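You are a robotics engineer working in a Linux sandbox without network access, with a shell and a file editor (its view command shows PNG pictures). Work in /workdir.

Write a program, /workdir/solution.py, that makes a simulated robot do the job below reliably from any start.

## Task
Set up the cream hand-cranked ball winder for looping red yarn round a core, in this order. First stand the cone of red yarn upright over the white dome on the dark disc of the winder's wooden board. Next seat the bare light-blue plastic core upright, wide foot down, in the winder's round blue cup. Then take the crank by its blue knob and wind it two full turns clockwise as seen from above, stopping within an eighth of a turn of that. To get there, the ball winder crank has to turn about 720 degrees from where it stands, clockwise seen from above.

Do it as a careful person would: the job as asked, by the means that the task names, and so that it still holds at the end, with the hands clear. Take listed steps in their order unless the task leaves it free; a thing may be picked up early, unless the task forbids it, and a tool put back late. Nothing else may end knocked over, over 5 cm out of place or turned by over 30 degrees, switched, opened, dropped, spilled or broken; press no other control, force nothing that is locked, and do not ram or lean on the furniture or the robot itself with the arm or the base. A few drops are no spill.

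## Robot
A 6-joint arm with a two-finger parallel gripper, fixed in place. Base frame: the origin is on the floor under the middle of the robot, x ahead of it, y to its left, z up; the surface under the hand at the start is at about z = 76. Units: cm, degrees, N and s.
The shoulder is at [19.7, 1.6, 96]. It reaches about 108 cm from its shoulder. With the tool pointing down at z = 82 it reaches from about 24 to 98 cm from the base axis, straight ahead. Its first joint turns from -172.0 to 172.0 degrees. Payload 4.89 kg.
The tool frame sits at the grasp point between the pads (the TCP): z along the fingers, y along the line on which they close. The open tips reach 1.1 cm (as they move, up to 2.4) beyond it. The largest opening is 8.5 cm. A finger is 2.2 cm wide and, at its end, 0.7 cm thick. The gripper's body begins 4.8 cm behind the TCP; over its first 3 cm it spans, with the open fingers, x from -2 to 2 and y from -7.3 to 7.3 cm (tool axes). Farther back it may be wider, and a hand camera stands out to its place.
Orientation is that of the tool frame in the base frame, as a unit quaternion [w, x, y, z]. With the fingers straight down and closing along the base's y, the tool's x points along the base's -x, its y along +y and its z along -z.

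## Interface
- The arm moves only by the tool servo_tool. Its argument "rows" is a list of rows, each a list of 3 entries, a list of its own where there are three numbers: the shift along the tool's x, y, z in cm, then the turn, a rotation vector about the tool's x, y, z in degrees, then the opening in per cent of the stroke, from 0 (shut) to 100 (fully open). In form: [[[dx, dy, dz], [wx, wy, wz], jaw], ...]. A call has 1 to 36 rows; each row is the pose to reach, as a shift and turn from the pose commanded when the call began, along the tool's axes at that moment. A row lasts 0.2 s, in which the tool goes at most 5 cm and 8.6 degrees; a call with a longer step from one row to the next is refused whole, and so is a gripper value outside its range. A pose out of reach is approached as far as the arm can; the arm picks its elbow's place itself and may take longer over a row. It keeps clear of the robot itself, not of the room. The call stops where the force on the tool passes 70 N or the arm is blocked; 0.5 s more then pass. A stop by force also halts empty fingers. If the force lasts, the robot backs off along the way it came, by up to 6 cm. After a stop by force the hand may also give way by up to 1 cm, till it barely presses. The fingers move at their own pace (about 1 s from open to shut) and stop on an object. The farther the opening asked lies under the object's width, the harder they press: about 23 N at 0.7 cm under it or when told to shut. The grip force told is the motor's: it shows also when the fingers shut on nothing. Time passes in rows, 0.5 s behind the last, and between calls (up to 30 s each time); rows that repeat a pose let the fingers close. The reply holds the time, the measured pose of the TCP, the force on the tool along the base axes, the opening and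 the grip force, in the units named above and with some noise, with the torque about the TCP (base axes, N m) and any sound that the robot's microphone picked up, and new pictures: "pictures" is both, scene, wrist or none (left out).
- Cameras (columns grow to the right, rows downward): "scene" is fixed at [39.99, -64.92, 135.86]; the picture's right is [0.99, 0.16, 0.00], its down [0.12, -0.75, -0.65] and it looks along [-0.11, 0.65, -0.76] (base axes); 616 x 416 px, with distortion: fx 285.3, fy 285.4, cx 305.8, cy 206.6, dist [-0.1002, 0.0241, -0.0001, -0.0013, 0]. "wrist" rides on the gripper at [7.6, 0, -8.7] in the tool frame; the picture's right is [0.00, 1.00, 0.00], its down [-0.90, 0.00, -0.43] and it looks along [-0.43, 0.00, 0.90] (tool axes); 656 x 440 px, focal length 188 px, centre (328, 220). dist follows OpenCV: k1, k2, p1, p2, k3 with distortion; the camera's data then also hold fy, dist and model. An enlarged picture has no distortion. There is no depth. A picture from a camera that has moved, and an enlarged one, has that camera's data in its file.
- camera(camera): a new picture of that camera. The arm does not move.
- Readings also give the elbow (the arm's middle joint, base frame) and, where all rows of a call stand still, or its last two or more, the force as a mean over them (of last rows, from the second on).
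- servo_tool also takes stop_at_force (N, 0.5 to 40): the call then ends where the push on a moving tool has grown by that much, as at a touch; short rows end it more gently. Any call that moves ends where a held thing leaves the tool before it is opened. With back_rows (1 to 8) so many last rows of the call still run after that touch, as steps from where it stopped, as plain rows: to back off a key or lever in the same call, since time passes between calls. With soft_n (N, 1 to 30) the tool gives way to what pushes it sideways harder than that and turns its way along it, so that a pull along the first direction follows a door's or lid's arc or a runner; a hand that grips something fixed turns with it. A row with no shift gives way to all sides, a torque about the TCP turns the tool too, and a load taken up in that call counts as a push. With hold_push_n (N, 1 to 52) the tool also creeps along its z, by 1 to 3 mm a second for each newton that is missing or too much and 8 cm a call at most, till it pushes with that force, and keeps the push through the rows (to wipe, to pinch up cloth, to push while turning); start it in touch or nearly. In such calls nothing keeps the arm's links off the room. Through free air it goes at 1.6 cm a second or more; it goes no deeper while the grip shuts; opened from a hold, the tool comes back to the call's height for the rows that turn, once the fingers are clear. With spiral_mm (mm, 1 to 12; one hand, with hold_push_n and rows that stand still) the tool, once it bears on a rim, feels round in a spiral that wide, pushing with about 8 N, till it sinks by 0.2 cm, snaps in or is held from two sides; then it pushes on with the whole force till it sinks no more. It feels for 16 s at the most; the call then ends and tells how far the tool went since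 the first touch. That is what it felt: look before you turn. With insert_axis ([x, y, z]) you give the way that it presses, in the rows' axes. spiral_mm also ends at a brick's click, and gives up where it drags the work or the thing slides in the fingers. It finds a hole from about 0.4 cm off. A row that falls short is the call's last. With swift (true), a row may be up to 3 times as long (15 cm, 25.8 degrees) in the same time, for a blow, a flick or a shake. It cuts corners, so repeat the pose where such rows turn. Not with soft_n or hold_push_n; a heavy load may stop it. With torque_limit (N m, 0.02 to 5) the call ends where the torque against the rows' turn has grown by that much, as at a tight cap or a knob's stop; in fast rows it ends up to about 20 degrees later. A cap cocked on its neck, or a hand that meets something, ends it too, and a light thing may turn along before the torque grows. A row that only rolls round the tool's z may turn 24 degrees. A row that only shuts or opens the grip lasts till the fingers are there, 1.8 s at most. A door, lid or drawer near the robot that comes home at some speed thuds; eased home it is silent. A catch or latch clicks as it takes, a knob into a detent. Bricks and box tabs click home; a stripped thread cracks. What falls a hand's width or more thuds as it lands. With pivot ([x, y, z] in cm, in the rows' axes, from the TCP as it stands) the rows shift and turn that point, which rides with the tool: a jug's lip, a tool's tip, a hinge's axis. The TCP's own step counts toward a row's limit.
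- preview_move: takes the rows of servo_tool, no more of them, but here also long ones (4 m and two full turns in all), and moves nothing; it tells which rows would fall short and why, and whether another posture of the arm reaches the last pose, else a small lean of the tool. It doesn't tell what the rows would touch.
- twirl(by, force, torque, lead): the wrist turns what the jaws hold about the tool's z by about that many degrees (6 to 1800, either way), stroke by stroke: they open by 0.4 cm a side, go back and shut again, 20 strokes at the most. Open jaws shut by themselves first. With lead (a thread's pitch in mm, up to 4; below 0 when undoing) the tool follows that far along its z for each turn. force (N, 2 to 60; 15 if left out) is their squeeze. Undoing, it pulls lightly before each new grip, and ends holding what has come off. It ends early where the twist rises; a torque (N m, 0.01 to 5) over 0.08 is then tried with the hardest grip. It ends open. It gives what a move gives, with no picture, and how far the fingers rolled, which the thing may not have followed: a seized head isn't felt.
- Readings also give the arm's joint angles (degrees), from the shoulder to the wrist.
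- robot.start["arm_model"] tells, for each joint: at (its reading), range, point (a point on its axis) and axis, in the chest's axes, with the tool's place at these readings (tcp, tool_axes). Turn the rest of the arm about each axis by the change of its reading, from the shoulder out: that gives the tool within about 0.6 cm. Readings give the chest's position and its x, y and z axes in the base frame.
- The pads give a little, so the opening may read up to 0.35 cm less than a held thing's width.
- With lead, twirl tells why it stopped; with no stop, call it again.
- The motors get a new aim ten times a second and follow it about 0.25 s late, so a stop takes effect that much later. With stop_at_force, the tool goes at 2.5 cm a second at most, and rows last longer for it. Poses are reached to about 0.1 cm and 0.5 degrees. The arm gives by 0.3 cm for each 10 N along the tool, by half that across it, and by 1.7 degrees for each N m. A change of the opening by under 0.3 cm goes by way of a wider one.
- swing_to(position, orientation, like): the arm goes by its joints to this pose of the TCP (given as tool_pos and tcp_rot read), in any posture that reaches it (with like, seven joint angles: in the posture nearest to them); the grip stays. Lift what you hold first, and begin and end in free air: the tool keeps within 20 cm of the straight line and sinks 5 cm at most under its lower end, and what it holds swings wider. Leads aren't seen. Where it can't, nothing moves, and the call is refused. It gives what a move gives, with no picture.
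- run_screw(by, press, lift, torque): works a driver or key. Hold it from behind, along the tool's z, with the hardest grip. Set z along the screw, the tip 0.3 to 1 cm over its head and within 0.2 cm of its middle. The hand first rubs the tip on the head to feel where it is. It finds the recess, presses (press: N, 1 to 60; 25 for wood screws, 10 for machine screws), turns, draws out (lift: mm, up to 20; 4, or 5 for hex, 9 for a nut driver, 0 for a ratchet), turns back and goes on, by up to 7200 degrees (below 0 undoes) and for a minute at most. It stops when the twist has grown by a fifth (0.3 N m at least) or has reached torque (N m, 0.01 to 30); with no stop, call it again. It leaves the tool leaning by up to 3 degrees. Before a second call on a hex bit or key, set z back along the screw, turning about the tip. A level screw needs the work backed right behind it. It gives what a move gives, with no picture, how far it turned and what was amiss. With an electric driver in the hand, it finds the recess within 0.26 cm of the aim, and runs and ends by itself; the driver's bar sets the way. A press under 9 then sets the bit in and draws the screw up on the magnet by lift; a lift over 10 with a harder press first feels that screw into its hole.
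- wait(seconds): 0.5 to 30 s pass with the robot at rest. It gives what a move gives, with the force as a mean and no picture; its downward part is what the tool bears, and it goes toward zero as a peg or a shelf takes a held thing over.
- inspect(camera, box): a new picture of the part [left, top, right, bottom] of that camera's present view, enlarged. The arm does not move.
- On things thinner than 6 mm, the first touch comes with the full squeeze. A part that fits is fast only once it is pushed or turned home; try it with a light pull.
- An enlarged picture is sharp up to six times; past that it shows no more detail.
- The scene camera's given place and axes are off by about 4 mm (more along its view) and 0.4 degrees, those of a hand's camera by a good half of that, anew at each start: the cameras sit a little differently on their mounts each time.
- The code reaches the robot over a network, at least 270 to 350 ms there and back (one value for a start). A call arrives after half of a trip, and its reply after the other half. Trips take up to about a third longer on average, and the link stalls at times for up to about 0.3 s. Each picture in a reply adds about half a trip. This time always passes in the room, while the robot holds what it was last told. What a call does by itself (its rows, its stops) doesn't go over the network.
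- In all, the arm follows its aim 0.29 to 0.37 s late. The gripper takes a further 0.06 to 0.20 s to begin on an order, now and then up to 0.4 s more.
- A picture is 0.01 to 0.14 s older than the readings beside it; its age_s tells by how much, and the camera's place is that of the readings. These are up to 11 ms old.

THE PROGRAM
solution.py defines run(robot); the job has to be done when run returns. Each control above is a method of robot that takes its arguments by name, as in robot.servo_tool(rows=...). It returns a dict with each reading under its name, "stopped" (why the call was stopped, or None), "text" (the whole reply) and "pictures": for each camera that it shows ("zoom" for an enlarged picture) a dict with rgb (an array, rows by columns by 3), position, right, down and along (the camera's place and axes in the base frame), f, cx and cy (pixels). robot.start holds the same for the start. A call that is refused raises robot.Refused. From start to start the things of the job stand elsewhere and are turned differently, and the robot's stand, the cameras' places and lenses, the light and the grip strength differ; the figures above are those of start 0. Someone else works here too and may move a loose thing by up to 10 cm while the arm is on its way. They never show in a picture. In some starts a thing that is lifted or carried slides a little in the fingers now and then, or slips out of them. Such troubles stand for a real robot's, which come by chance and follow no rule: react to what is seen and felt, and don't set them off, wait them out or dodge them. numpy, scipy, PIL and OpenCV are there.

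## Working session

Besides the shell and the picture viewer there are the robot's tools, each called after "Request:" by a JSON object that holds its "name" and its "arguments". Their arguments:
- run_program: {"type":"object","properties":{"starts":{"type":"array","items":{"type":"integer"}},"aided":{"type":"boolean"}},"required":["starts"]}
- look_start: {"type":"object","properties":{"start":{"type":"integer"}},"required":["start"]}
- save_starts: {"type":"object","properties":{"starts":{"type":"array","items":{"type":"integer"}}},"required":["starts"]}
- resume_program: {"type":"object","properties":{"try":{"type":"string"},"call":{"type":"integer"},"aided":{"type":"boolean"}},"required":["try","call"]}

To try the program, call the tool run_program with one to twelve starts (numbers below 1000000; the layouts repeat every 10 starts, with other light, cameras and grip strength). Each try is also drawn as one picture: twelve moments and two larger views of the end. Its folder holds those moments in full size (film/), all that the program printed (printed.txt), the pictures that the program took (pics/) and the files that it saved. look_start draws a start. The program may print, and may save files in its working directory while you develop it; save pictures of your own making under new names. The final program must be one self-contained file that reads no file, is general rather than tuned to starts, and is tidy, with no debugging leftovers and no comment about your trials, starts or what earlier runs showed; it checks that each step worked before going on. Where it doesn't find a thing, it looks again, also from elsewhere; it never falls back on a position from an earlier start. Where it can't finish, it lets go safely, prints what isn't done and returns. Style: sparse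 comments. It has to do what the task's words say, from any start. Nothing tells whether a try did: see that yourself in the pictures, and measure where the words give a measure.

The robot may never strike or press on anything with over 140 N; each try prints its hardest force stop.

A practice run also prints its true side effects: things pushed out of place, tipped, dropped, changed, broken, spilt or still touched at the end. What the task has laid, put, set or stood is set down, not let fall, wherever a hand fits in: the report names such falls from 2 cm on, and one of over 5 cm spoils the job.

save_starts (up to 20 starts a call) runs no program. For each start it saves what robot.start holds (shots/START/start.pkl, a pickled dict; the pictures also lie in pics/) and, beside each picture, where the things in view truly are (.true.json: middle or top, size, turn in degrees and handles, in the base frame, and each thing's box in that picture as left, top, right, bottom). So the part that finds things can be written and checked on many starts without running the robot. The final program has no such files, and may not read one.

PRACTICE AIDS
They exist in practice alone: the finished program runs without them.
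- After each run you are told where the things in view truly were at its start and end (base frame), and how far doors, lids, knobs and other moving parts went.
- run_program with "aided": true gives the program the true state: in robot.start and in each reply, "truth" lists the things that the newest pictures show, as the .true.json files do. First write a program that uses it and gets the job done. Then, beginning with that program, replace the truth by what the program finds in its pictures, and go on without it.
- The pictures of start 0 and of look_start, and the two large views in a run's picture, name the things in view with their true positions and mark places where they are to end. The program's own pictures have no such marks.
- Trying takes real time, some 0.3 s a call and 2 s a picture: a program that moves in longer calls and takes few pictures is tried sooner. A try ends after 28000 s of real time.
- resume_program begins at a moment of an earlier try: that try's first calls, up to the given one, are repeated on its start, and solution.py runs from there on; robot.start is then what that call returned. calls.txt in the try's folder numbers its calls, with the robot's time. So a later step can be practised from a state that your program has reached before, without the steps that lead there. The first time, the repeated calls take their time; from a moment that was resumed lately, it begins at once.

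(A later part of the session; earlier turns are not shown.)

View /tmp/scene_a.png

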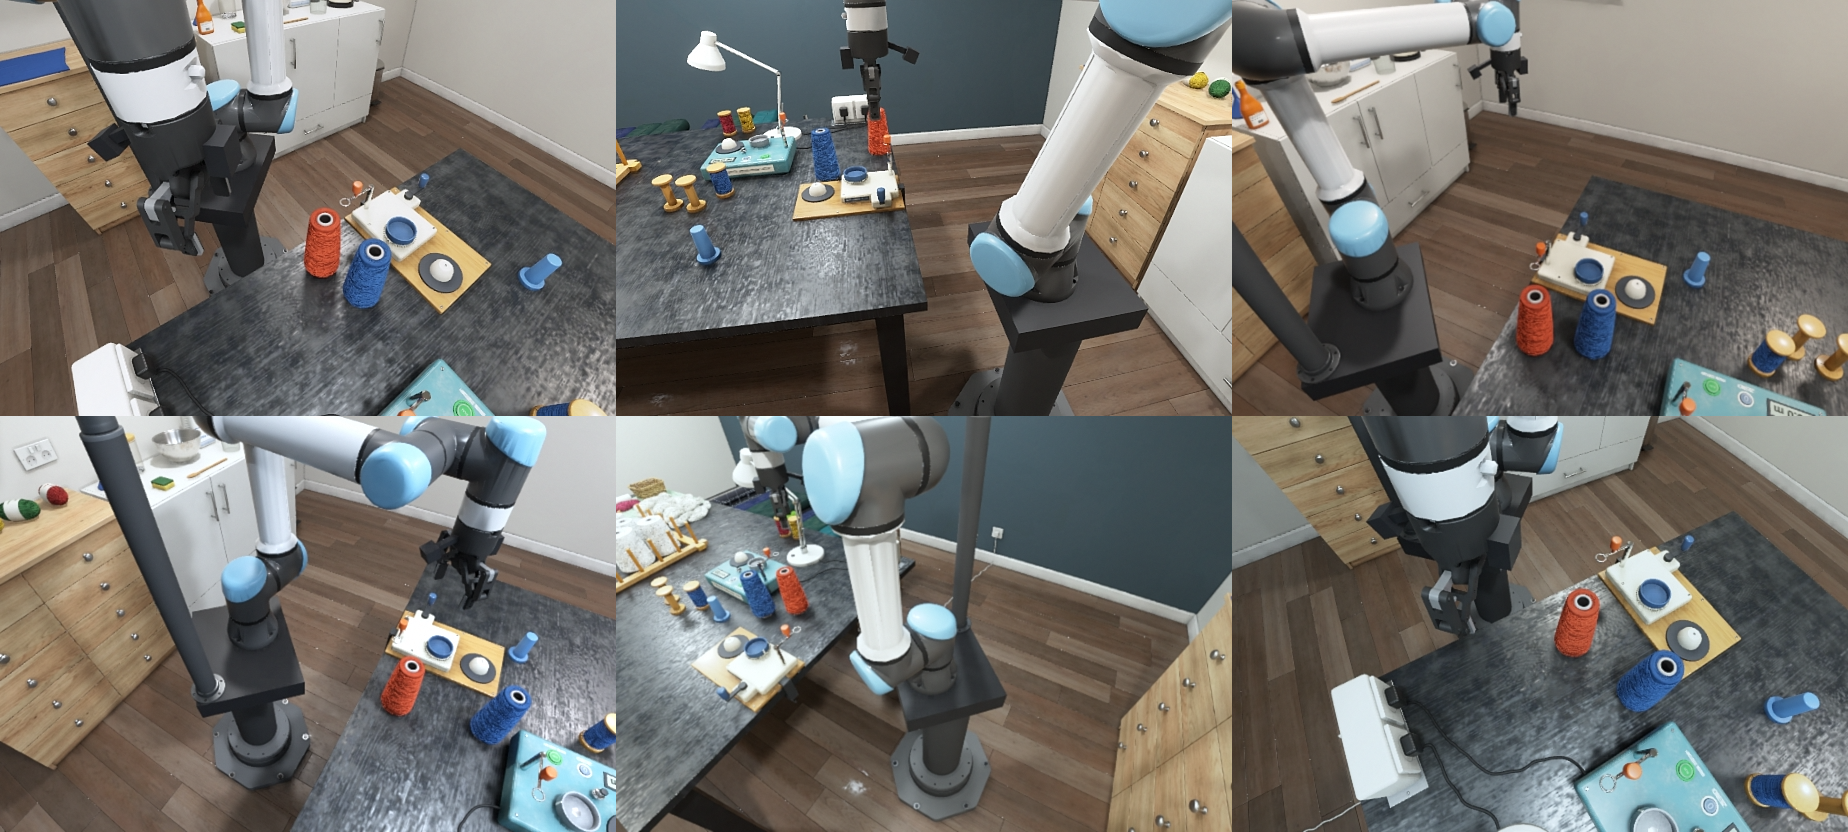

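View /tmp/scene_b.png

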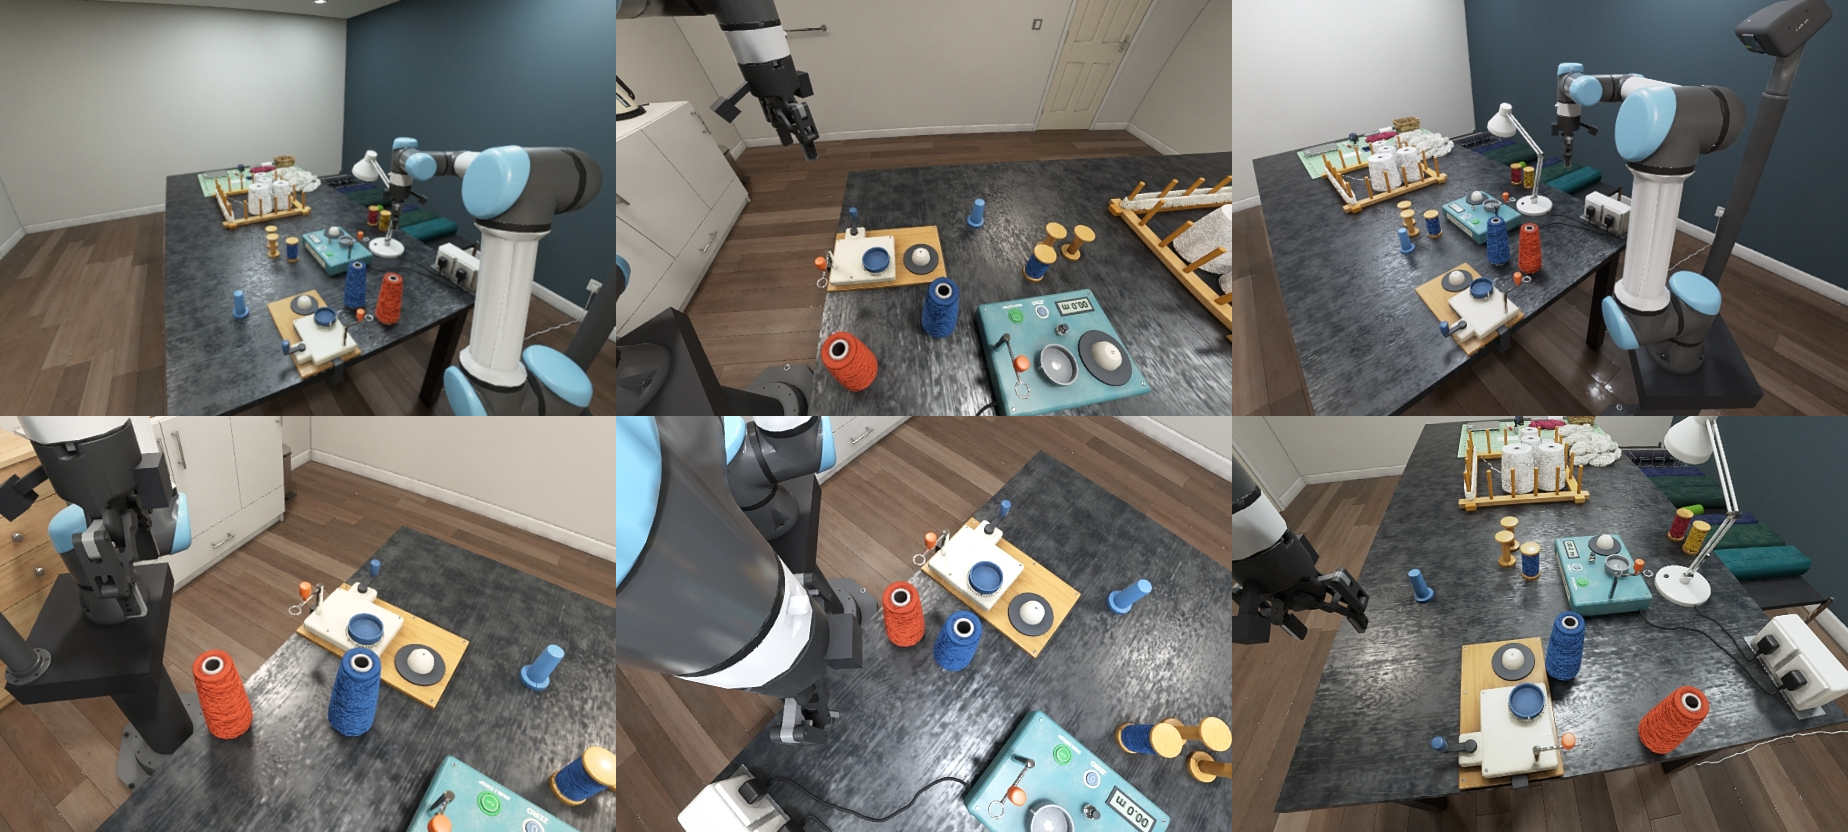

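```bash
cd /workdir; python3 -c "
import pickle, json, numpy as np
from PIL import Image
for name,rng,c,(w,h) in (('c',range(12,18),'scene',(616,416)),('d',range(0,6),'wrist',(656,440))):
    W=Image.new('RGB',(w*3,h*2))
    for i,s in enumerate(rng):
        d=pickle.load(open(f'shots/{s}/start.pkl','rb'))
        W.paste(Image.fromarray(d['pictures'][c]['rgb']),(w*(i%3),h*(i//3)))
    W.save(f'/tmp/scene_{name}.png')
for s in range(10,20):
    seen={}
    for c in ['scene','wrist']:
        for t in json.load(open(f'shots/{s}/pics/000_{c}.true.json'))['things']:
            k=(t['name'],str(t.get('centre',t.get('top'))))
            seen.setdefault(k,t)
    print(s,[(k[0].replace('ball winder ',''),k[1]) for k in sorted(seen) if 'cord' not in k[0] and 'plug' not in k[0]])
"; cat shots/6/pics/000_scene.true.json
```

```text
10 [('chuck', '[56.0, -22.1, 81.1]'), ('chuck', '[56.0, -22.1, 81.4]'), ('cone seat', '[66.1, -29.3, 77.8]'), ('core', '[88.9, -27.5, 80.7]'), ('crank', '[61.5, -6.4, 82.3]'), ('guide arm', '[45.9, -16.3, 86.8]'), ('small yarn cone', '[38.2, -30.7, 84.7]'), ('small yarn cone', '[47.9, -36.6, 84.7]'), ('spool winder chuck', '[60.1, -68.6, 83.5]'), ('spool winder guide arm', '[54.4, -59.4, 89.0]'), ('spool winder run key', '[65.1, -58.0, 82.4]')]
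11 [('chuck', '[45.2, -51.0, 81.1]'), ('chuck', '[45.2, -51.0, 81.4]'), ('cone seat', '[57.5, -49.0, 77.8]'), ('core', '[83.9, -24.4, 80.7]'), ('crank', '[38.0, -36.0, 82.3]'), ('guide arm', '[34.0, -54.0, 86.8]'), ('small yarn cone', '[36.1, -77.2, 84.7]'), ('small yarn cone', '[55.0, -60.7, 84.8]')]
12 [('chuck', '[56.0, -15.0, 81.1]'), ('chuck', '[56.0, -15.0, 81.4]'), ('cone seat', '[66.1, -22.3, 77.8]'), ('core', '[84.3, -24.0, 80.7]'), ('crank', '[61.5, 0.7, 82.3]'), ('guide arm', '[45.9, -9.2, 86.8]'), ('small yarn cone', '[37.3, -25.3, 84.7]'), ('small yarn cone', '[49.3, -30.9, 84.7]'), ('spool winder', '[65.1, -60.8, 80.8]'), ('spool winder chuck', '[60.1, -61.5, 83.5]'), ('spool winder guide arm', '[54.4, -52.3, 89.0]'), ('spool winder run key', '[65.1, -50.9, 82.4]')]
13 [('chuck', '[56.0, -22.1, 81.1]'), ('chuck', '[56.0, -22.1, 81.4]'), ('cone seat', '[66.1, -29.3, 77.8]'), ('core', '[82.2, -28.4, 80.7]'), ('crank', '[61.5, -6.4, 82.3]'), ('guide arm', '[45.9, -16.3, 86.8]'), ('small yarn cone', '[38.5, -32.2, 84.7]'), ('small yarn cone', '[57.3, -46.0, 84.7]'), ('spool winder guide arm', '[54.4, -59.4, 89.0]')]
14 [('chuck', '[56.0, -22.1, 81.4]'), ('cone seat', '[66.1, -29.3, 77.8]'), ('core', '[73.5, -47.4, 80.7]'), ('crank', '[61.5, -6.4, 82.3]'), ('desk lamp', '[49.4, -89.0, 98.8]'), ('small yarn cone', '[45.0, -44.3, 84.7]'), ('small yarn cone', '[57.3, -46.0, 84.7]'), ('spool winder guide arm', '[54.4, -59.4, 89.0]')]
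15 [('chuck', '[56.0, -22.1, 81.1]'), ('chuck', '[56.0, -22.1, 81.4]'), ('cone seat', '[66.1, -29.3, 77.8]'), ('core', '[87.5, -40.3, 80.7]'), ('crank', '[61.5, -6.4, 82.3]'), ('guide arm', '[45.9, -16.3, 86.8]'), ('small yarn cone', '[40.3, -36.5, 84.7]'), ('small yarn cone', '[55.9, -44.5, 84.7]')]
16 [('chuck', '[59.5, -18.5, 81.1]'), ('chuck', '[59.5, -18.5, 81.4]'), ('cone seat', '[69.6, -25.8, 77.8]'), ('core', '[90.0, -14.9, 80.7]'), ('crank', '[65.1, -2.8, 82.3]'), ('guide arm', '[49.5, -12.7, 86.8]'), ('small yarn cone', '[40.2, -30.9, 84.7]'), ('small yarn cone', '[52.9, -34.5, 84.7]'), ('spool winder guide arm', '[58.0, -55.9, 89.0]'), ('spool winder run key', '[68.6, -54.4, 82.4]')]
17 [('chuck', '[59.5, -18.5, 81.4]'), ('cone seat', '[69.6, -25.8, 77.8]'), ('core', '[93.3, -30.5, 80.7]'), ('crank', '[65.1, -2.8, 82.3]'), ('guide arm', '[49.5, -12.7, 86.8]'), ('small yarn cone', '[39.2, -33.0, 84.7]')]
18 [('chuck', '[59.5, -18.5, 81.1]'), ('chuck', '[59.5, -18.5, 81.4]'), ('cone seat', '[69.6, -25.8, 77.8]'), ('core', '[94.0, -43.0, 80.7]'), ('crank', '[65.1, -2.8, 82.3]'), ('guide arm', '[49.5, -12.7, 86.8]'), ('small yarn cone', '[45.5, -34.7, 84.7]')]
19 [('chuck', '[59.5, -18.5, 81.4]'), ('cone seat', '[69.6, -25.8, 77.8]'), ('core', '[92.8, -32.5, 80.7]'), ('crank', '[65.1, -2.8, 82.3]'), ('guide arm', '[49.5, -12.7, 86.8]'), ('small yarn cone', '[31.3, -31.9, 84.7]')]
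{"time_s": 0.0, "things": [{"name": "small yarn cone", "centre": [40.2, -30.9, 84.7], "size": [8.2, 8.2, 17.4], "yaw": 57.0, "tilt": 0, "foot_top_z": [76.0, 93.4], "box": [375, 273, 403, 325]}, {"name": "ball winder cone seat", "top": [69.6, -25.8, 77.8], "size": [8.0, 8.0], "yaw": 135.0}, {"name": "ball winder core", "centre": [90.0, -14.9, 80.7], "size": [5.8, 5.8, 9.5], "yaw": -67.0, "tilt": 0, "foot_top_z": [76.0, 85.5], "box": [233, 290, 249, 320]}, {"name": "ball winder chuck", "top": [59.5, -18.5, 81.4], "size": [6.2, 6.2], "yaw": 135.0}, {"name": "ball winder crank", "centre": [65.1, -2.8, 82.3], "handles": [[66.1, -1.8, 83.8]], "moves": "turns", "axis": [0.0, 0.0, -1.0], "pivot": [62.6, -5.3, 80.2], "now": 0.0, "shut_open": [0.0, 360.0], "box": [282, 340, 306, 356]}, {"name": "spool winder guide arm", "centre": [58.0, -55.9, 89.0], "handles": [[56.2, -57.6, 92.7]], "moves": "turns", "axis": [0.0, 0.0, 1.0], "pivot": [59.8, -54.1, 82.2], "now": 0.0, "shut_open": [0.0, 75.0], "box": [348, 231, 369, 259]}, {"name": "small yarn cone", "centre": [52.9, -34.5, 84.7], "size": [8.2, 8.2, 17.4], "yaw": 135.0, "tilt": 0, "foot_top_z": [76.0, 93.4], "box": [343, 260, 366, 309]}, {"name": "spool winder cord", "centre": [32.1, -59.7, 76.6], "corners": [[14.5, -57.0, 78.5], [52.3, -59.3, 78.0], [52.3, -59.3, 78.0], [14.8, -56.0, 76.7]], "top_z": 79.8, "box": [367, 261, 459, 290]}, {"name": "desk lamp plug", "centre": [20.5, -64.1, 82.8], "size": [3.6, 4.0, 4.3], "yaw": 135.0, "tilt": 90, "foot_top_z": [80.8, 84.8], "box": [437, 256, 448, 270]}, {"name": "spool winder chuck", "centre": [63.6, -65.1, 83.5], "moves": "turns", "axis": [0.0, 0.0, 1.0], "pivot": [63.6, -65.1, 83.6], "now": -0.0, "shut_open": [0.0, 360.0], "box": [339, 236, 354, 248]}, {"name": "spool winder run key",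 "centre": [68.6, -54.4, 82.4], "handles": [[68.6, -54.4, 82.5]], "moves": "slides", "axis": [0.0, 0.0, -1.0], "now": -0.0, "shut_open": [0.0, 0.2]}, {"name": "spool winder plug", "centre": [13.7, -57.3, 82.8], "size": [3.6, 4.0, 4.3], "yaw": 135.0, "tilt": 90, "foot_top_z": [80.8, 84.8], "box": [455, 268, 467, 282]}, {"name": "desk lamp cord", "centre": [29.0, -67.2, 76.7], "corners": [[21.2, -63.9, 78.5], [39.6, -72.1, 76.8], [39.6, -72.1, 76.8], [22.0, -62.5, 76.4]], "top_z": 79.8, "box": [397, 255, 441, 277]}, {"name": "desk lamp", "centre": [53.0, -85.5, 98.8], "size": [17.0, 37.4, 45.6], "yaw": 45.0, "tilt": 0, "foot_top_z": [76.0, 121.6], "box": [352, 150, 404, 258]}, {"name": "counter zero key", "centre": [73.2, -59.0, 82.4], "handles": [[73.2, -59.0, 82.5]], "moves": "slides", "axis": [0.0, 0.0, -1.0], "now": -0.0, "shut_open": [0.0, 0.2]}, {"name": "ball winder guide arm", "centre": [49.5, -12.7, 86.8], "handles": [[47.7, -14.5, 90.5]], "moves": "turns", "axis": [0.0, 0.0, 1.0], "pivot": [51.3, -11.0, 80.0], "now": 0.0, "shut_open": [0.0, 75.0], "box": [341, 309, 373, 346]}]}
```

View /tmp/scene_c.png

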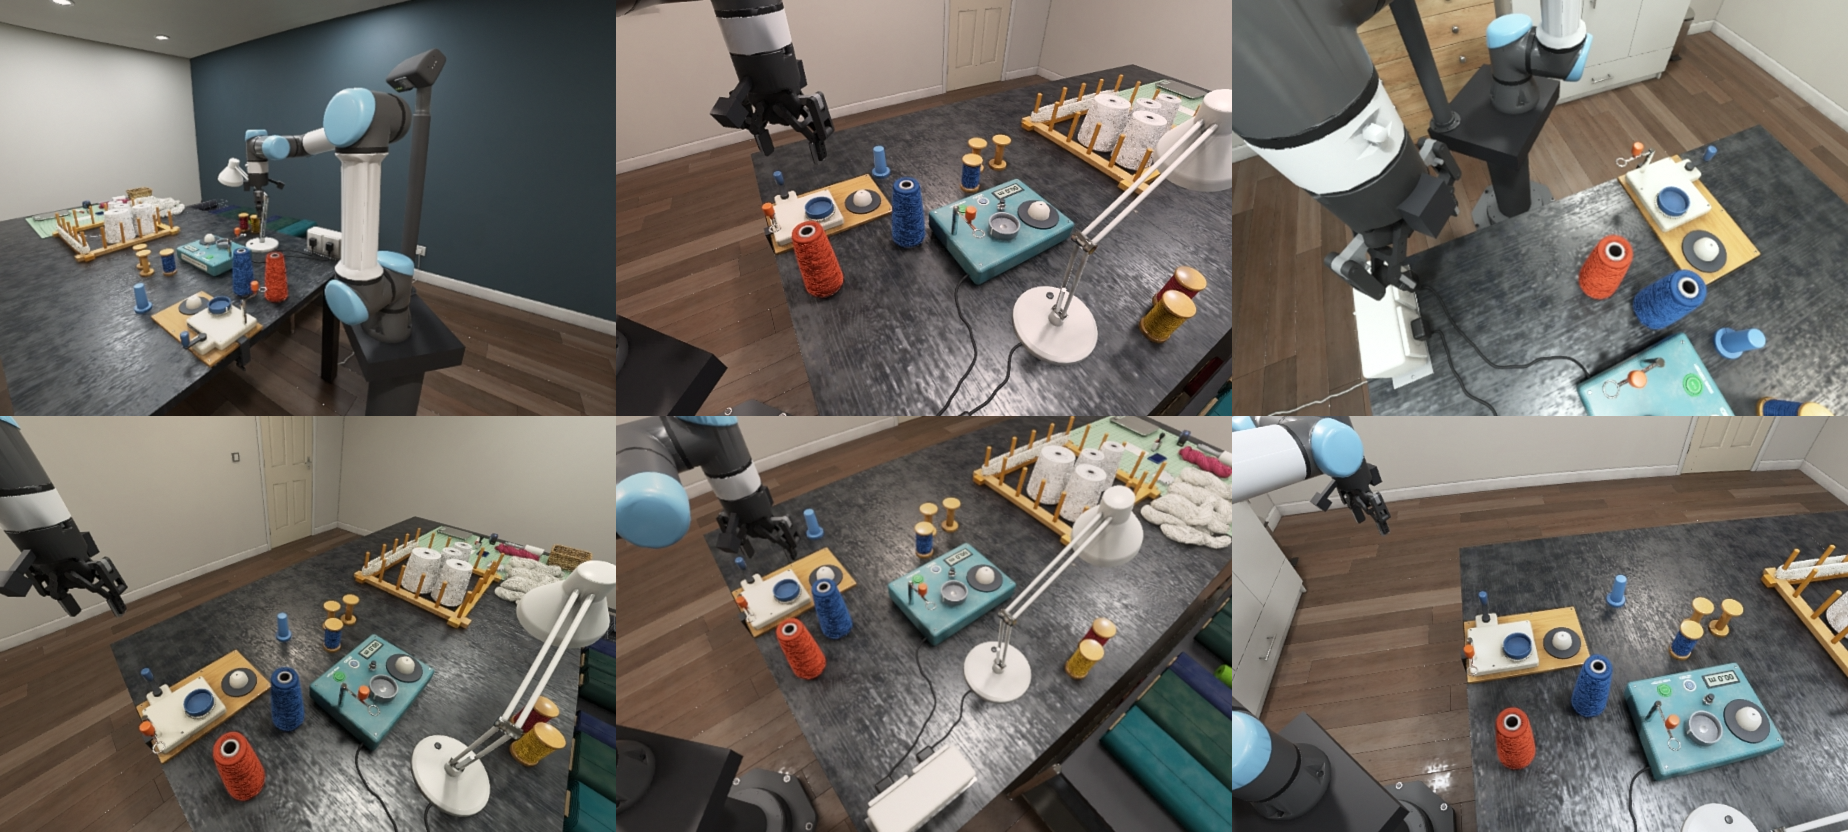

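View /tmp/scene_d.png

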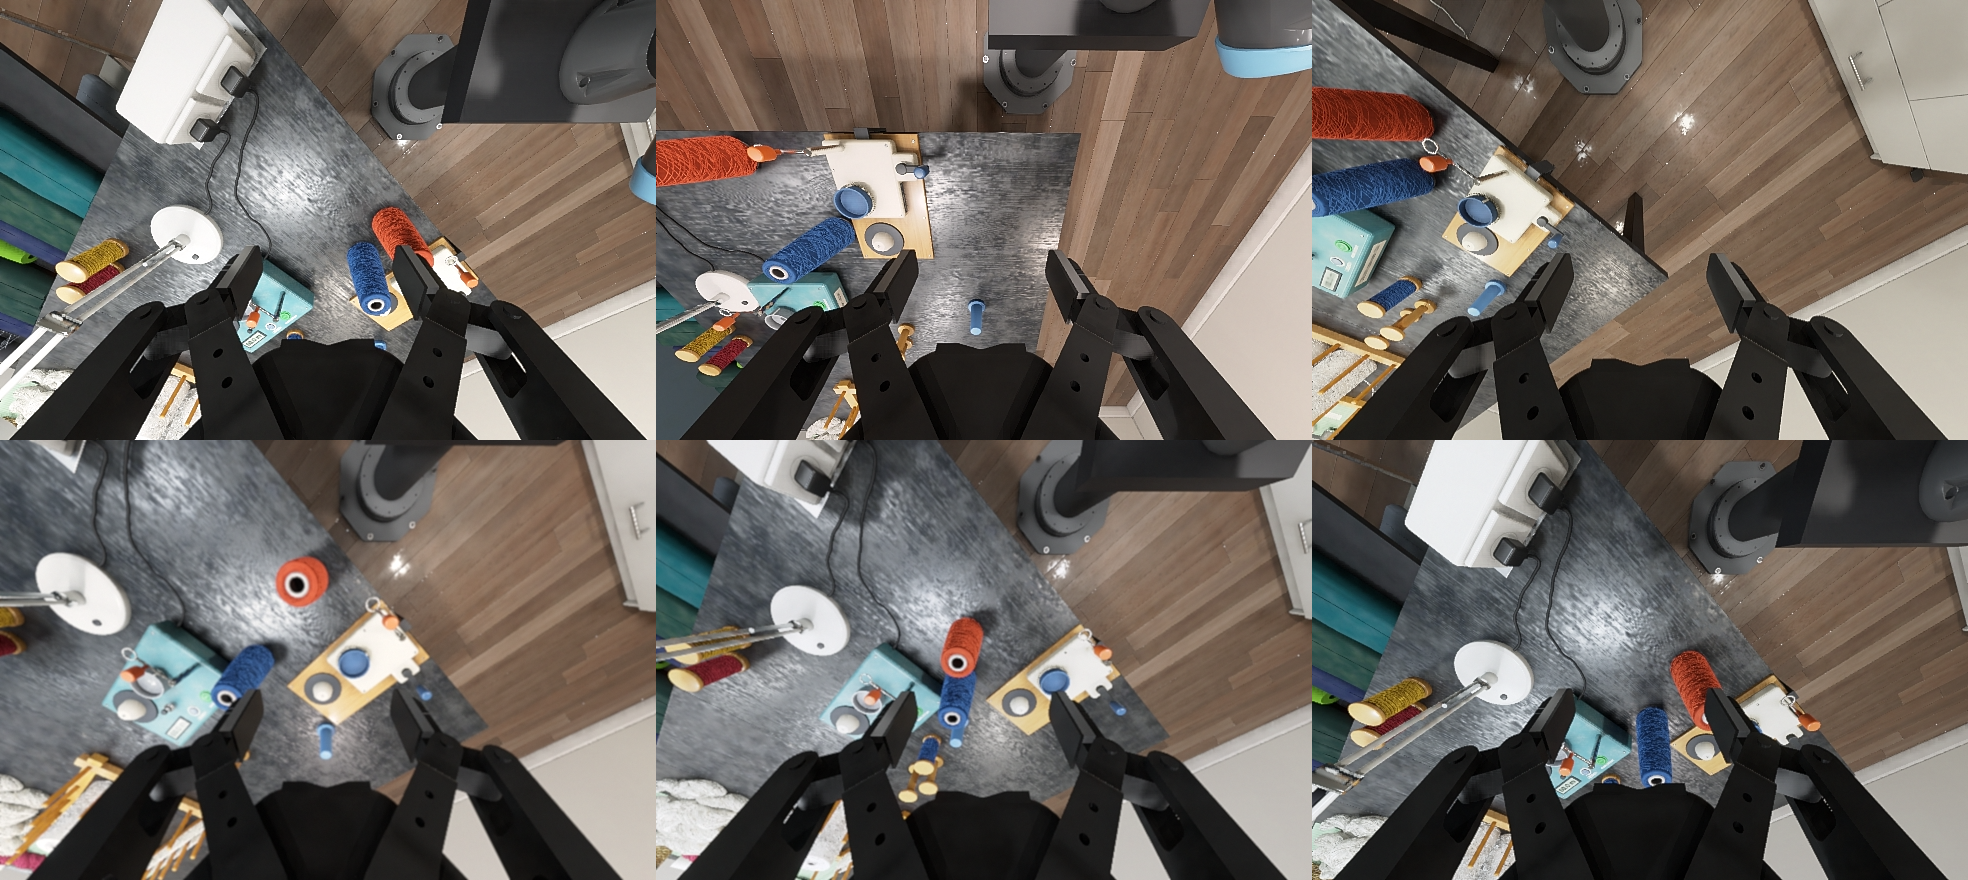

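```bash
mkdir -p /workdir/dev; cd /workdir; cat > dev/base.py <<'EOF'
import numpy as np, pickle
from scipy.spatial.transform import Rotation as Rot

def quat_R(q):
    return Rot.from_quat([q[1], q[2], q[3], q[0]]).as_matrix()
def R_quat(R):
    x, y, z, w = Rot.from_matrix(R).as_quat()
    return [float(w), float(x), float(y), float(z)]
def tool_R(cam_az, lean=0.0):
    """tool x points along azimuth cam_az; lean>0 swings the fingers toward the tool's x (camera goes up)."""
    a, t = np.radians(cam_az), np.radians(lean)
    h = np.array([np.cos(a), np.sin(a), 0.0]); up = np.array([0, 0, 1.0])
    z = -up*np.cos(t) + h*np.sin(t)
    x = h*np.cos(t) + up*np.sin(t)
    return np.column_stack([x, np.cross(z, x), z])

class Arm:
    def __init__(s, robot):
        s.r = robot; s.last = robot.start; s.jaw = 100.0; s.n = 0
    @property
    def p(s): return np.array(s.last['tool_pos'], float)
    @property
    def R(s): return quat_R(s.last['tcp_rot'])
    def rows(s, poses, jaw=None):
        p0, R0 = s.p, s.R
        j = s.jaw if jaw is None else jaw
        return [[(R0.T@(p-p0)).tolist(), Rot.from_matrix(R0.T@R).as_rotvec(degrees=True).tolist(), j] for p, R in poses]
    def move(s, p, R=None, step=3.0, turn=7.0, hold=0, **kw):
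        p = np.array(p, float); R = s.R if R is None else R
        while True:
            p0, R0 = s.p, s.R
            rv = Rot.from_matrix(R0.T@R).as_rotvec()
            n = max(1, int(np.ceil(max(np.linalg.norm(p-p0)/step, np.degrees(np.linalg.norm(rv))/turn))))
            m = min(n, 36-hold)
            poses = [(p0+(p-p0)*i/n, R0@Rot.from_rotvec(rv*i/n).as_matrix()) for i in range(1, m+1)]
            if m == n: poses += [poses[-1]]*hold
            s.last = s.r.servo_tool(rows=s.rows(poses), **(kw if m == n else {k: v for k, v in kw.items() if k != 'pictures'}))
            if s.last['stopped']: print('STOP', s.last['stopped'])
            if m == n or s.last['stopped']: return s.last
    def grip(s, jaw, n=3, **kw):
        s.jaw = jaw
        s.last = s.r.servo_tool(rows=[[[0,0,0],[0,0,0],jaw]]*n, **kw)
        return s.last
    def show(s, tag=''):
        l = s.last
        print(tag, 't', l['clock'], 'p', l['tool_pos'], 'F', l['wrist_force'], 'M', l['moment'], 'gap', l['finger_gap'], l['grasp_force'], 'q', l['joint angles'], l['stopped'])
def find(truth, name, key=None):
    return [t for t in truth if t['name'] == name and (key is None or key in t)]
EOF
cat dev/base.py > solution.py; cat >> solution.py <<'EOF'

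def run(robot):
    a = Arm(robot)
    T = robot.start['truth']
    print(type(T), str(T)[:500])
    a.move([45,-25,112], tool_R(180), pictures='both'); print(a.last['text'])
    print({k: (v if k not in ('pictures','truth','text') else '...') for k, v in a.last.items()})
    # side view of things
    def look(target, az, lean, dist, half=60):
        R = tool_R(az, lean)
        along = R@np.array([-0.43,0,0.90]); down = R@np.array([-0.90,0,-0.43])
        d = along - 0.25*down; d /= np.linalg.norm(d)
        cam = np.array(target) - d*dist
        a.move(cam - R@np.array([7.6,0,-8.7]), R, pictures='wrist'); a.show('look')
        z = robot.inspect(camera='wrist', box=[328-int(half*1.5), 173-half, 328+int(half*1.5), 173+half])
        print(z['text'], {k:(v if k!='rgb' else v.shape) for k,v in z['pictures']['zoom'].items()})
    look([56,-22.1,81], 180, 10, 30, 50)
    look([61,-7,82], 180, 10, 30, 50)
    look([66,-29,78], 180, 10, 35, 40)
    look([88.9,-27.5,80], 180, -30, 30, 45)
    a.move([60,-10,112], tool_R(135))
    look([58,-12,82], 90, -30, 32, 80)
    look([38.2,-30.7,85], 90, -30, 36, 60)
    for box in ([295,195,415,315],[335,160,495,320],[505,240,575,300]):
        z = robot.inspect(camera='scene', box=box)
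        print(z['text'], {k:(v if k!='rgb' else v.shape) for k,v in z['pictures']['zoom'].items()})
    r = robot.preview_move(rows=a.rows([(np.array([94,-43,84.]), tool_R(155))]))
    print(r)
EOF
```

```text
(no output)
```

Request:
{"name": "run_program", "arguments": {"starts": [0], "aided": true}}

```text
start 0: the program ran to its end; ended at 26 s after 18 calls; force stops 0; side effects: none; picture: runs/002_start0/film.png
truly, at the start (base frame, cm): small yarn cone middle [38.2, -30.7, 84.7], turned -135.0 degrees; ball winder cone seat top [66.1, -29.3, 77.8], turned 135.0 degrees; ball winder core middle [88.9, -27.5, 80.7], turned 82.0 degrees; ball winder chuck top [56.0, -22.1, 81.4], turned 135.0 degrees; ball winder crank middle [61.5, -6.3, 82.3], turned to 0.0 degrees (shut 0.0, open 360.0); spool winder plug middle [10.2, -60.8, 82.8], turned 135.0 degrees; small yarn cone middle [47.9, -36.6, 84.7], turned 135.0 degrees; desk lamp plug middle [17.0, -67.6, 82.8], turned 135.0 degrees; spool winder cord middle [28.6, -63.2, 76.6]; spool winder guide arm middle [54.4, -59.4, 89.0], turned to 0.0 degrees (shut 0.0, open 75.0); desk lamp cord middle [25.5, -70.7, 76.7]; ball winder guide arm middle [45.9, -16.3, 86.8], turned to 0.0 degrees (shut 0.0, open 75.0)
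truly, at the end (base frame, cm): small yarn cone middle [38.2, -30.7, 84.7], turned -135.0 degrees; ball winder cone seat top [66.1, -29.3, 77.8], turned 135.0 degrees; ball winder core middle [88.9, -27.5, 80.7], turned 82.0 degrees; ball winder chuck top [56.0, -22.1, 81.4], turned 135.0 degrees; ball winder crank middle [61.5, -6.3, 82.3], turned to 0.0 degrees (shut 0.0, open 360.0); ball winder guide arm middle [45.9, -16.3, 86.8], turned to 0.0 degrees (shut 0.0, open 75.0); small yarn cone middle [47.9, -36.6, 84.7], turned 135.0 degrees; ball winder chuck middle [56.0, -22.1, 81.1], turned to 0.0 degrees (shut 0.0, open 360.0)
truly, parts that move: ball winder crank turns from 0 (shut) to 360 (open) degrees: 0 at the start, 0 to 0 on the way, 0 at the end; spool winder guide arm turns from 0 (shut) to 75 (open) degrees: 0 at the start, 0 to 0 on the way, 0 at the end; ball winder guide arm turns from 0 (shut) to 75 (open) degrees: 0 at the start, 0 to 0 on the way, 0 at the end; ball winder chuck turns from 0 (shut) to 360 (open) degrees: 0 at the start, 0 to 0 on the way, 0 at the end; spool winder run key slides from 0 (shut) to 2 (open) mm: -0 at the start, -0 to -0 on the way, -0 at the end; counter zero key slides from 0 (shut) to 2 (open) mm: -0 at the start, -0 to -0 on the way, -0 at the end
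78, 'rgb': (440, 656, 3)}
3.38 times; it has an f, cx and cy of its own {'position': array([ 39.99, -64.92, 135.86]), 'right': array([0.9868, 0.1622, 0.    ]), 'down': array([ 0.1227, -0.7466, -0.6539]), 'along': array([-0.106 ,  0.6453, -0.7566]), 'f': 963.5, 'cx': 135.9, 'cy': 39.8, 'age_s': 0.082, 'rgb': (417, 616, 3)}
2.46 times; it has an f, cx and cy of its own {'position': array([ 39.99, -64.92, 135.86]), 'right': array([0.9868, 0.1622, 0.    ]), 'down': array([ 0.1227, -0.7466, -0.6539]), 'along': array([-0.106 ,  0.6453, -0.7566]), 'f': 702.5, 'cx': 24.0, 'cy': 120.3, 'age_s': 0.079, 'rgb': (417, 616, 3)}
6.20 times; it has an f, cx and cy of its own {'position': array([ 39.99, -64.92, 135.86]), 'right': array([0.9868, 0.1622, 0.    ]), 'down': array([ 0.1227, -0.7466, -0.6539]), 'along': array([-0.106 ,  0.6453, -0.7566]), 'f': 1768.7, 'cx': -1259.9, 'cy': -218.3, 'age_s': 0.096, 'rgb': (417, 616, 3)}
{'stopped': None, 'text': 'would fall short: row 1 (row 1: joint 3 at its end (1 is at the shoulder); short by 5.9 cm and 6.0 degrees; no clear posture reaches the last pose from here)', 'would fall short': 'row 1 (row 1: joint 3 at its end (1 is at the shoulder); short by 5.9 cm and 6.0 degrees; no clear posture reaches the last pose from here)', 'truth': [{'name': 'small yarn cone', 'centre': [38.2, -30.7, 84.7], 'size': [8.2, 8.2, 17.4], 'yaw': -135.0, 'tilt': 0, 'foot_top_z': [76.0, 93.4]}, {'name': 'ball winder cone seat', 'top': [66.1, -29.3, 77.8], 'size': [8.0, 8.0], 'yaw': 135.0}, {'name': 'ball winder core', 'centre': [88.9, -27.5, 80.7], 'size': [5.8, 5.8, 9.5], 'yaw': 82.0, 'tilt': 0, 'foot_top_z': [76.0, 85.5]}, {'name': 'ball winder chuck', 'top': [56.0, -22.1, 81.4], 'size': [6.2, 6.2], 'yaw': 135.0}, {'name': 'ball winder crank', 'centre': [61.5, -6.3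, 82.3], 'handles': [[62.6, -5.3, 83.8]], 'moves': 'turns', 'axis': [0.0, 0.0, -1.0], 'pivot': [59.0, -8.8, 80.2], 'now': 0.0, 'shut_open': [0.0, 360.0]}, {'name': 'ball winder guide arm', 'centre': [45.9, -16.3, 86.8], 'handles': [[44.2, -18.0, 90.5]], 'moves': 'turns', 'axis': [0.0, 0.0, 1.0], 'pivot': [47.7, -14.5, 80.0], 'now': 0.0, 'shut_open': [0.0, 75.0]}, {'name': 'small yarn cone', 'centre': [47.9, -36.6, 84.7], 'size': [8.2, 8.2, 17.4], 'yaw': 135.0, 'tilt': 0, 'foot_top_z': [76.0, 93.4]}, {'name': 'ball winder chuck', 'centre': [56.0, -22.1, 81.1], 'moves': 'turns', 'axis': [0.0, 0.0, 1.0], 'pivot': [56.0, -22.1, 81.4], 'now': 0.0, 'shut_open': [0.0, 360.0]}], 'pictures': {}}
```

```bash
cd /workdir; ls -R runs/002_start0; cut -c1-400 runs/002_start0/printed.txt; cat runs/002_start0/calls.txt | cut -c1-200
cat > dev/mont.py <<'EOF'
import sys
from PIL import Image
out, cols = sys.argv[1], int(sys.argv[2])
ims = [Image.open(f).convert('RGB') for f in sys.argv[3:]]
w = max(i.width for i in ims); h = max(i.height for i in ims)
W = Image.new('RGB', (w*cols, h*((len(ims)+cols-1)//cols)))
for k, i in enumerate(ims): W.paste(i, (w*(k%cols), h*(k//cols)))
W.save(out)
EOF
python3 dev/mont.py /tmp/m.png 3 runs/002_start0/pics/*zoom*.png
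```

```text
runs/002_start0:
calls.txt
film
film.png
pics
printed.txt
solution.py

runs/002_start0/film:
00_0s.png
01_3s.png
02_3s.png
03_9s.png
04_9s.png
05_14s.png
06_14s.png
07_21s.png
08_21s.png
09_26s.png
10_26s.png
11_26s.png

runs/002_start0/pics:
000_scene.json
000_scene.png
000_wrist.json
000_wrist.png
001_scene.json
001_scene.png
001_wrist.json
001_wrist.png
002_wrist.json
002_wrist.png
003_zoom.json
003_zoom.png
004_wrist.json
004_wrist.png
006_zoom.json
006_zoom.png
007_wrist.json
007_wrist.png
008_zoom.json
008_zoom.png
009_wrist.json
009_wrist.png
011_zoom.json
011_zoom.png
013_wrist.json
013_wrist.png
015_zoom.json
015_zoom.png
016_wrist.json
016_wrist.png
017_zoom.json
017_zoom.png
018_zoom.json
018_zoom.png
019_zoom.json
019_zoom.png
020_zoom.json
020_zoom.png
<class 'list'> [{'name': 'small yarn cone', 'centre': [38.2, -30.7, 84.7], 'size': [8.2, 8.2, 17.4], 'yaw': -135.0, 'tilt': 0, 'foot_top_z': [76.0, 93.4]}, {'name': 'ball winder cone seat', 'top': [66.1, -29.3, 77.8], 'size': [8.0, 8.0], 'yaw': 135.0}, {'name': 'ball winder core', 'centre': [88.9, -27.5, 80.7], 'size': [5.8, 5.8, 9.5], 'yaw': 82.0, 'tilt': 0, 'foot_top_z': [76.0, 85.5]}, {'name': 
clock: 2.9
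tool_pos: [44.86, -25.0, 112.06]
tcp_rot: [-0.001, 0.0, 1.0, -0.001]
wrist_force: [0.4, 0.6, -0.3]
moment: [-0.02, 0.02, 0.0]
finger_gap: 8.53
grasp_force: 0.1
joint angles: [-49.5, -6.7, 0.0, 99.5, 92.9, 90.1, -49.5]
elbow: [3.09, 3.89, 138.11]
joints allow a turn about the tool's z of: [220.0, -120.0]
chest position: [-0.01, 0.01, 95.99]
chest axes: [[1.0, 0.0001, 0.0], [-0.0001, 1.0, 0.0], [0.0, 0.0, 1.0]]
{'stopped': None, 'text': '...', 'clock': 2.9, 'tool_pos': [44.86, -25.0, 112.06], 'tcp_rot': [-0.001, 0.0, 1.0, -0.001], 'wrist_force': [0.4, 0.6, -0.3], 'moment': [-0.02, 0.02, 0.0], 'finger_gap': 8.53, 'grasp_force': 0.1, 'joint angles': [-49.5, -6.7, 0.0, 99.5, 92.9, 90.1, -49.5], 'elbow': [3.09, 3.89, 138.11], "joints allow a turn about the tool's z of": [220.0, -120.0], 'chest position': [-0
look t 5.5 p [61.35, -22.12, 101.08] F [-0.2, 0.3, 0.5] M [-0.01, 0.01, 0.0] gap 8.53 0.1 q [-32.6, 19.5, 0.0, 84.8, 95.9, 95.2, -32.1] None
4.37 times; it has an f, cx and cy of its own {'position': array([ 55.26, -22.23, 110.97]), 'right': array([0.0025, 1.    , 0.0021]), 'down': array([ 0.9623, -0.003 ,  0.2721]), 'along': array([ 0.2721,  0.0013, -0.9623]), 'f': 823.5, 'cx': 328.0, 'cy': 425.5, 'age_s': 0.099, 'rgb': (440, 656, 3)}
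look t 8.3 p [66.22, -7.05, 102.12] F [0.2, 0.5, -0.2] M [0.01, 0.01, -0.01] gap 8.53 0.0 q [-18.1, 20.8, 0.0, 81.2, 92.7, 93.2, -18.2] None
4.37 times; it has an f, cx and cy of its own {'position': array([ 60.12,  -7.21, 112.01]), 'right': array([-5.6e-03,  1.0e+00, -6.0e-04]), 'down': array([0.9626, 0.0056, 0.2711]), 'along': array([ 0.2711,  0.001 , -0.9626]), 'f': 823.5, 'cx': 328.0, 'cy': 425.5, 'age_s': 0.075, 'rgb': (440, 656, 3)}
look t 11.4 p [70.94, -29.02, 103.13] F [0.2, 0.1, -1.4] M [0.01, -0.02, 0.02] gap 8.53 0.1 q [-33.0, 35.8, 0.0, 57.1, 84.2, 95.4, -32.6] None
5.47 times; it has an f, cx and cy of its own {'position': array([ 64.98, -29.13, 113.05]), 'right': array([9.0e-04, 1.0e+00, 2.2e-03]), 'down': array([ 0.9644, -0.0015,  0.2644]), 'along': array([ 0.2644,  0.0019, -0.9644]), 'f': 1029.4, 'cx': 328.0, 'cy': 476.9, 'age_s': 0.094, 'rgb': (440, 656, 3)}
look t 14.2 p [79.98, -27.43, 98.67] F [0.1, -1.2, 0.4] M [0.03, -0.04, -0.02] gap 8.53 0.0 q [-35.2, 31.2, 0.0, 84.5, 141.0, 73.5, -31.5] None
4.89 times; it has an f, cx and cy of its own {'position': array([ 69.02, -27.55, 102.36]), 'right': array([ 0.0012,  1.    , -0.0028]), 'down': array([0.5659, 0.0017, 0.8245]), 'along': array([ 0.8245, -0.0026, -0.5659]), 'f': 920.6, 'cx': 328.0, 'cy': 449.8, 'age_s': 0.093, 'rgb': (440, 656, 3)}
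look t 20.2 p [58.03, -1.78, 102.26] F [-0.1, -0.1, 0.2] M [-0.01, -0.01, 0.0] gap 8.53 0.0 q [-3.4, 7.1, 0.0, 105.8, 114.6, 119.9, 86.4] None
2.73 times; it has an f, cx and cy of its own {'position': array([ 58.04,   9.06, 106.01]), 'right': array([ 1.    , -0.0033, -0.    ]), 'down': array([-0.0018, -0.5687,  0.8225]), 'along': array([-0.0027, -0.8225, -0.5687]), 'f': 514.7, 'cx': 328.0, 'cy': 348.5, 'age_s': 0.079, 'rgb': (440, 656, 3)}
look t 23.6 p [38.17, -17.87, 108.17] F [-0.7, -0.8, 0.1] M [0.02, -0.02, 0.02] gap 8.53 0.2 q [-34.5, -24.9, 0.0, 127.4, 120.3, 114.2, 51.8] None
3.64 times; it has an f, cx and cy of its own {'position': array([ 38.24,  -7.03, 111.89]), 'right': array([ 1.0e+00, -3.1e-03, -3.0e-04]), 'down': array([-0.0015, -0.5689,  0.8224]), 'along': array([-0.0027, -0.8224, -0.5689]), 'f': 686.3, 'cx': 328.0, 'cy': 391.3, 'age_s': 0.078, 'rgb': (440, 656, 3)}
3.38 times; it has an f, cx and cy of its own {'position': array([ 39.99, -64.92, 135.86]), 'right': array([0.9868, 0.1622, 0.    ]), 'down': array([ 0.1227, -0.7466, -0.6539]), 'along': array([-0.106 ,  0.6453, -0.7566]), 'f': 963.5, 'cx': 135.9, 'cy': 39.8, 'age_s': 0.082, 'rgb': (417, 616, 3)}
2.46 times; it has an f, cx and cy of its own {'position': array([ 39.99, -64.92, 135.86]), 'right': array([0.9868, 0.1622, 0.    ]), 'down': array([ 0.1227, -0.7466, -0.6539]), 'along': array([-0.106 ,  0.6453, -0.7566]), 'f': 702.5, 'cx': 24.0, 'cy': 120.3, 'age_s': 0.079, 'rgb': (417, 616, 3)}
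6.20 times; it has an f, cx and cy of its own {'position': array([ 39.99, -64.92, 135.86]), 'right': array([0.9868, 0.1622, 0.    ]), 'down': array([ 0.1227, -0.7466, -0.6539]), 'along': array([-0.106 ,  0.6453, -0.7566]), 'f': 1768.7, 'cx': -1259.9, 'cy': -218.3, 'age_s': 0.096, 'rgb': (417, 616, 3)}
{'stopped': None, 'text': 'would fall short: row 1 (row 1: joint 3 at its end (1 is at the shoulder); short by 5.9 cm and 6.0 degrees; no clear posture reaches the last pose from here)', 'would fall short': 'row 1 (row 1: joint 3 at its end (1 is at the shoulder); short by 5.9 cm and 6.0 degrees; no clear posture reaches the last pose from here)', 'truth': [{'name': 'small yarn cone', 'centre': [3
1 2.9 s servo_tool
2 5.5 s servo_tool
3 6.0 s inspect
4 8.3 s servo_tool
5 8.7 s inspect
6 11.4 s servo_tool
7 11.8 s inspect
8 14.2 s servo_tool
9 14.6 s inspect
10 17.7 s servo_tool
11 20.2 s servo_tool
12 20.7 s inspect
13 23.6 s servo_tool
14 24.0 s inspect
15 24.4 s inspect
16 24.9 s inspect
17 25.3 s inspect
18 25.7 s preview_move
```

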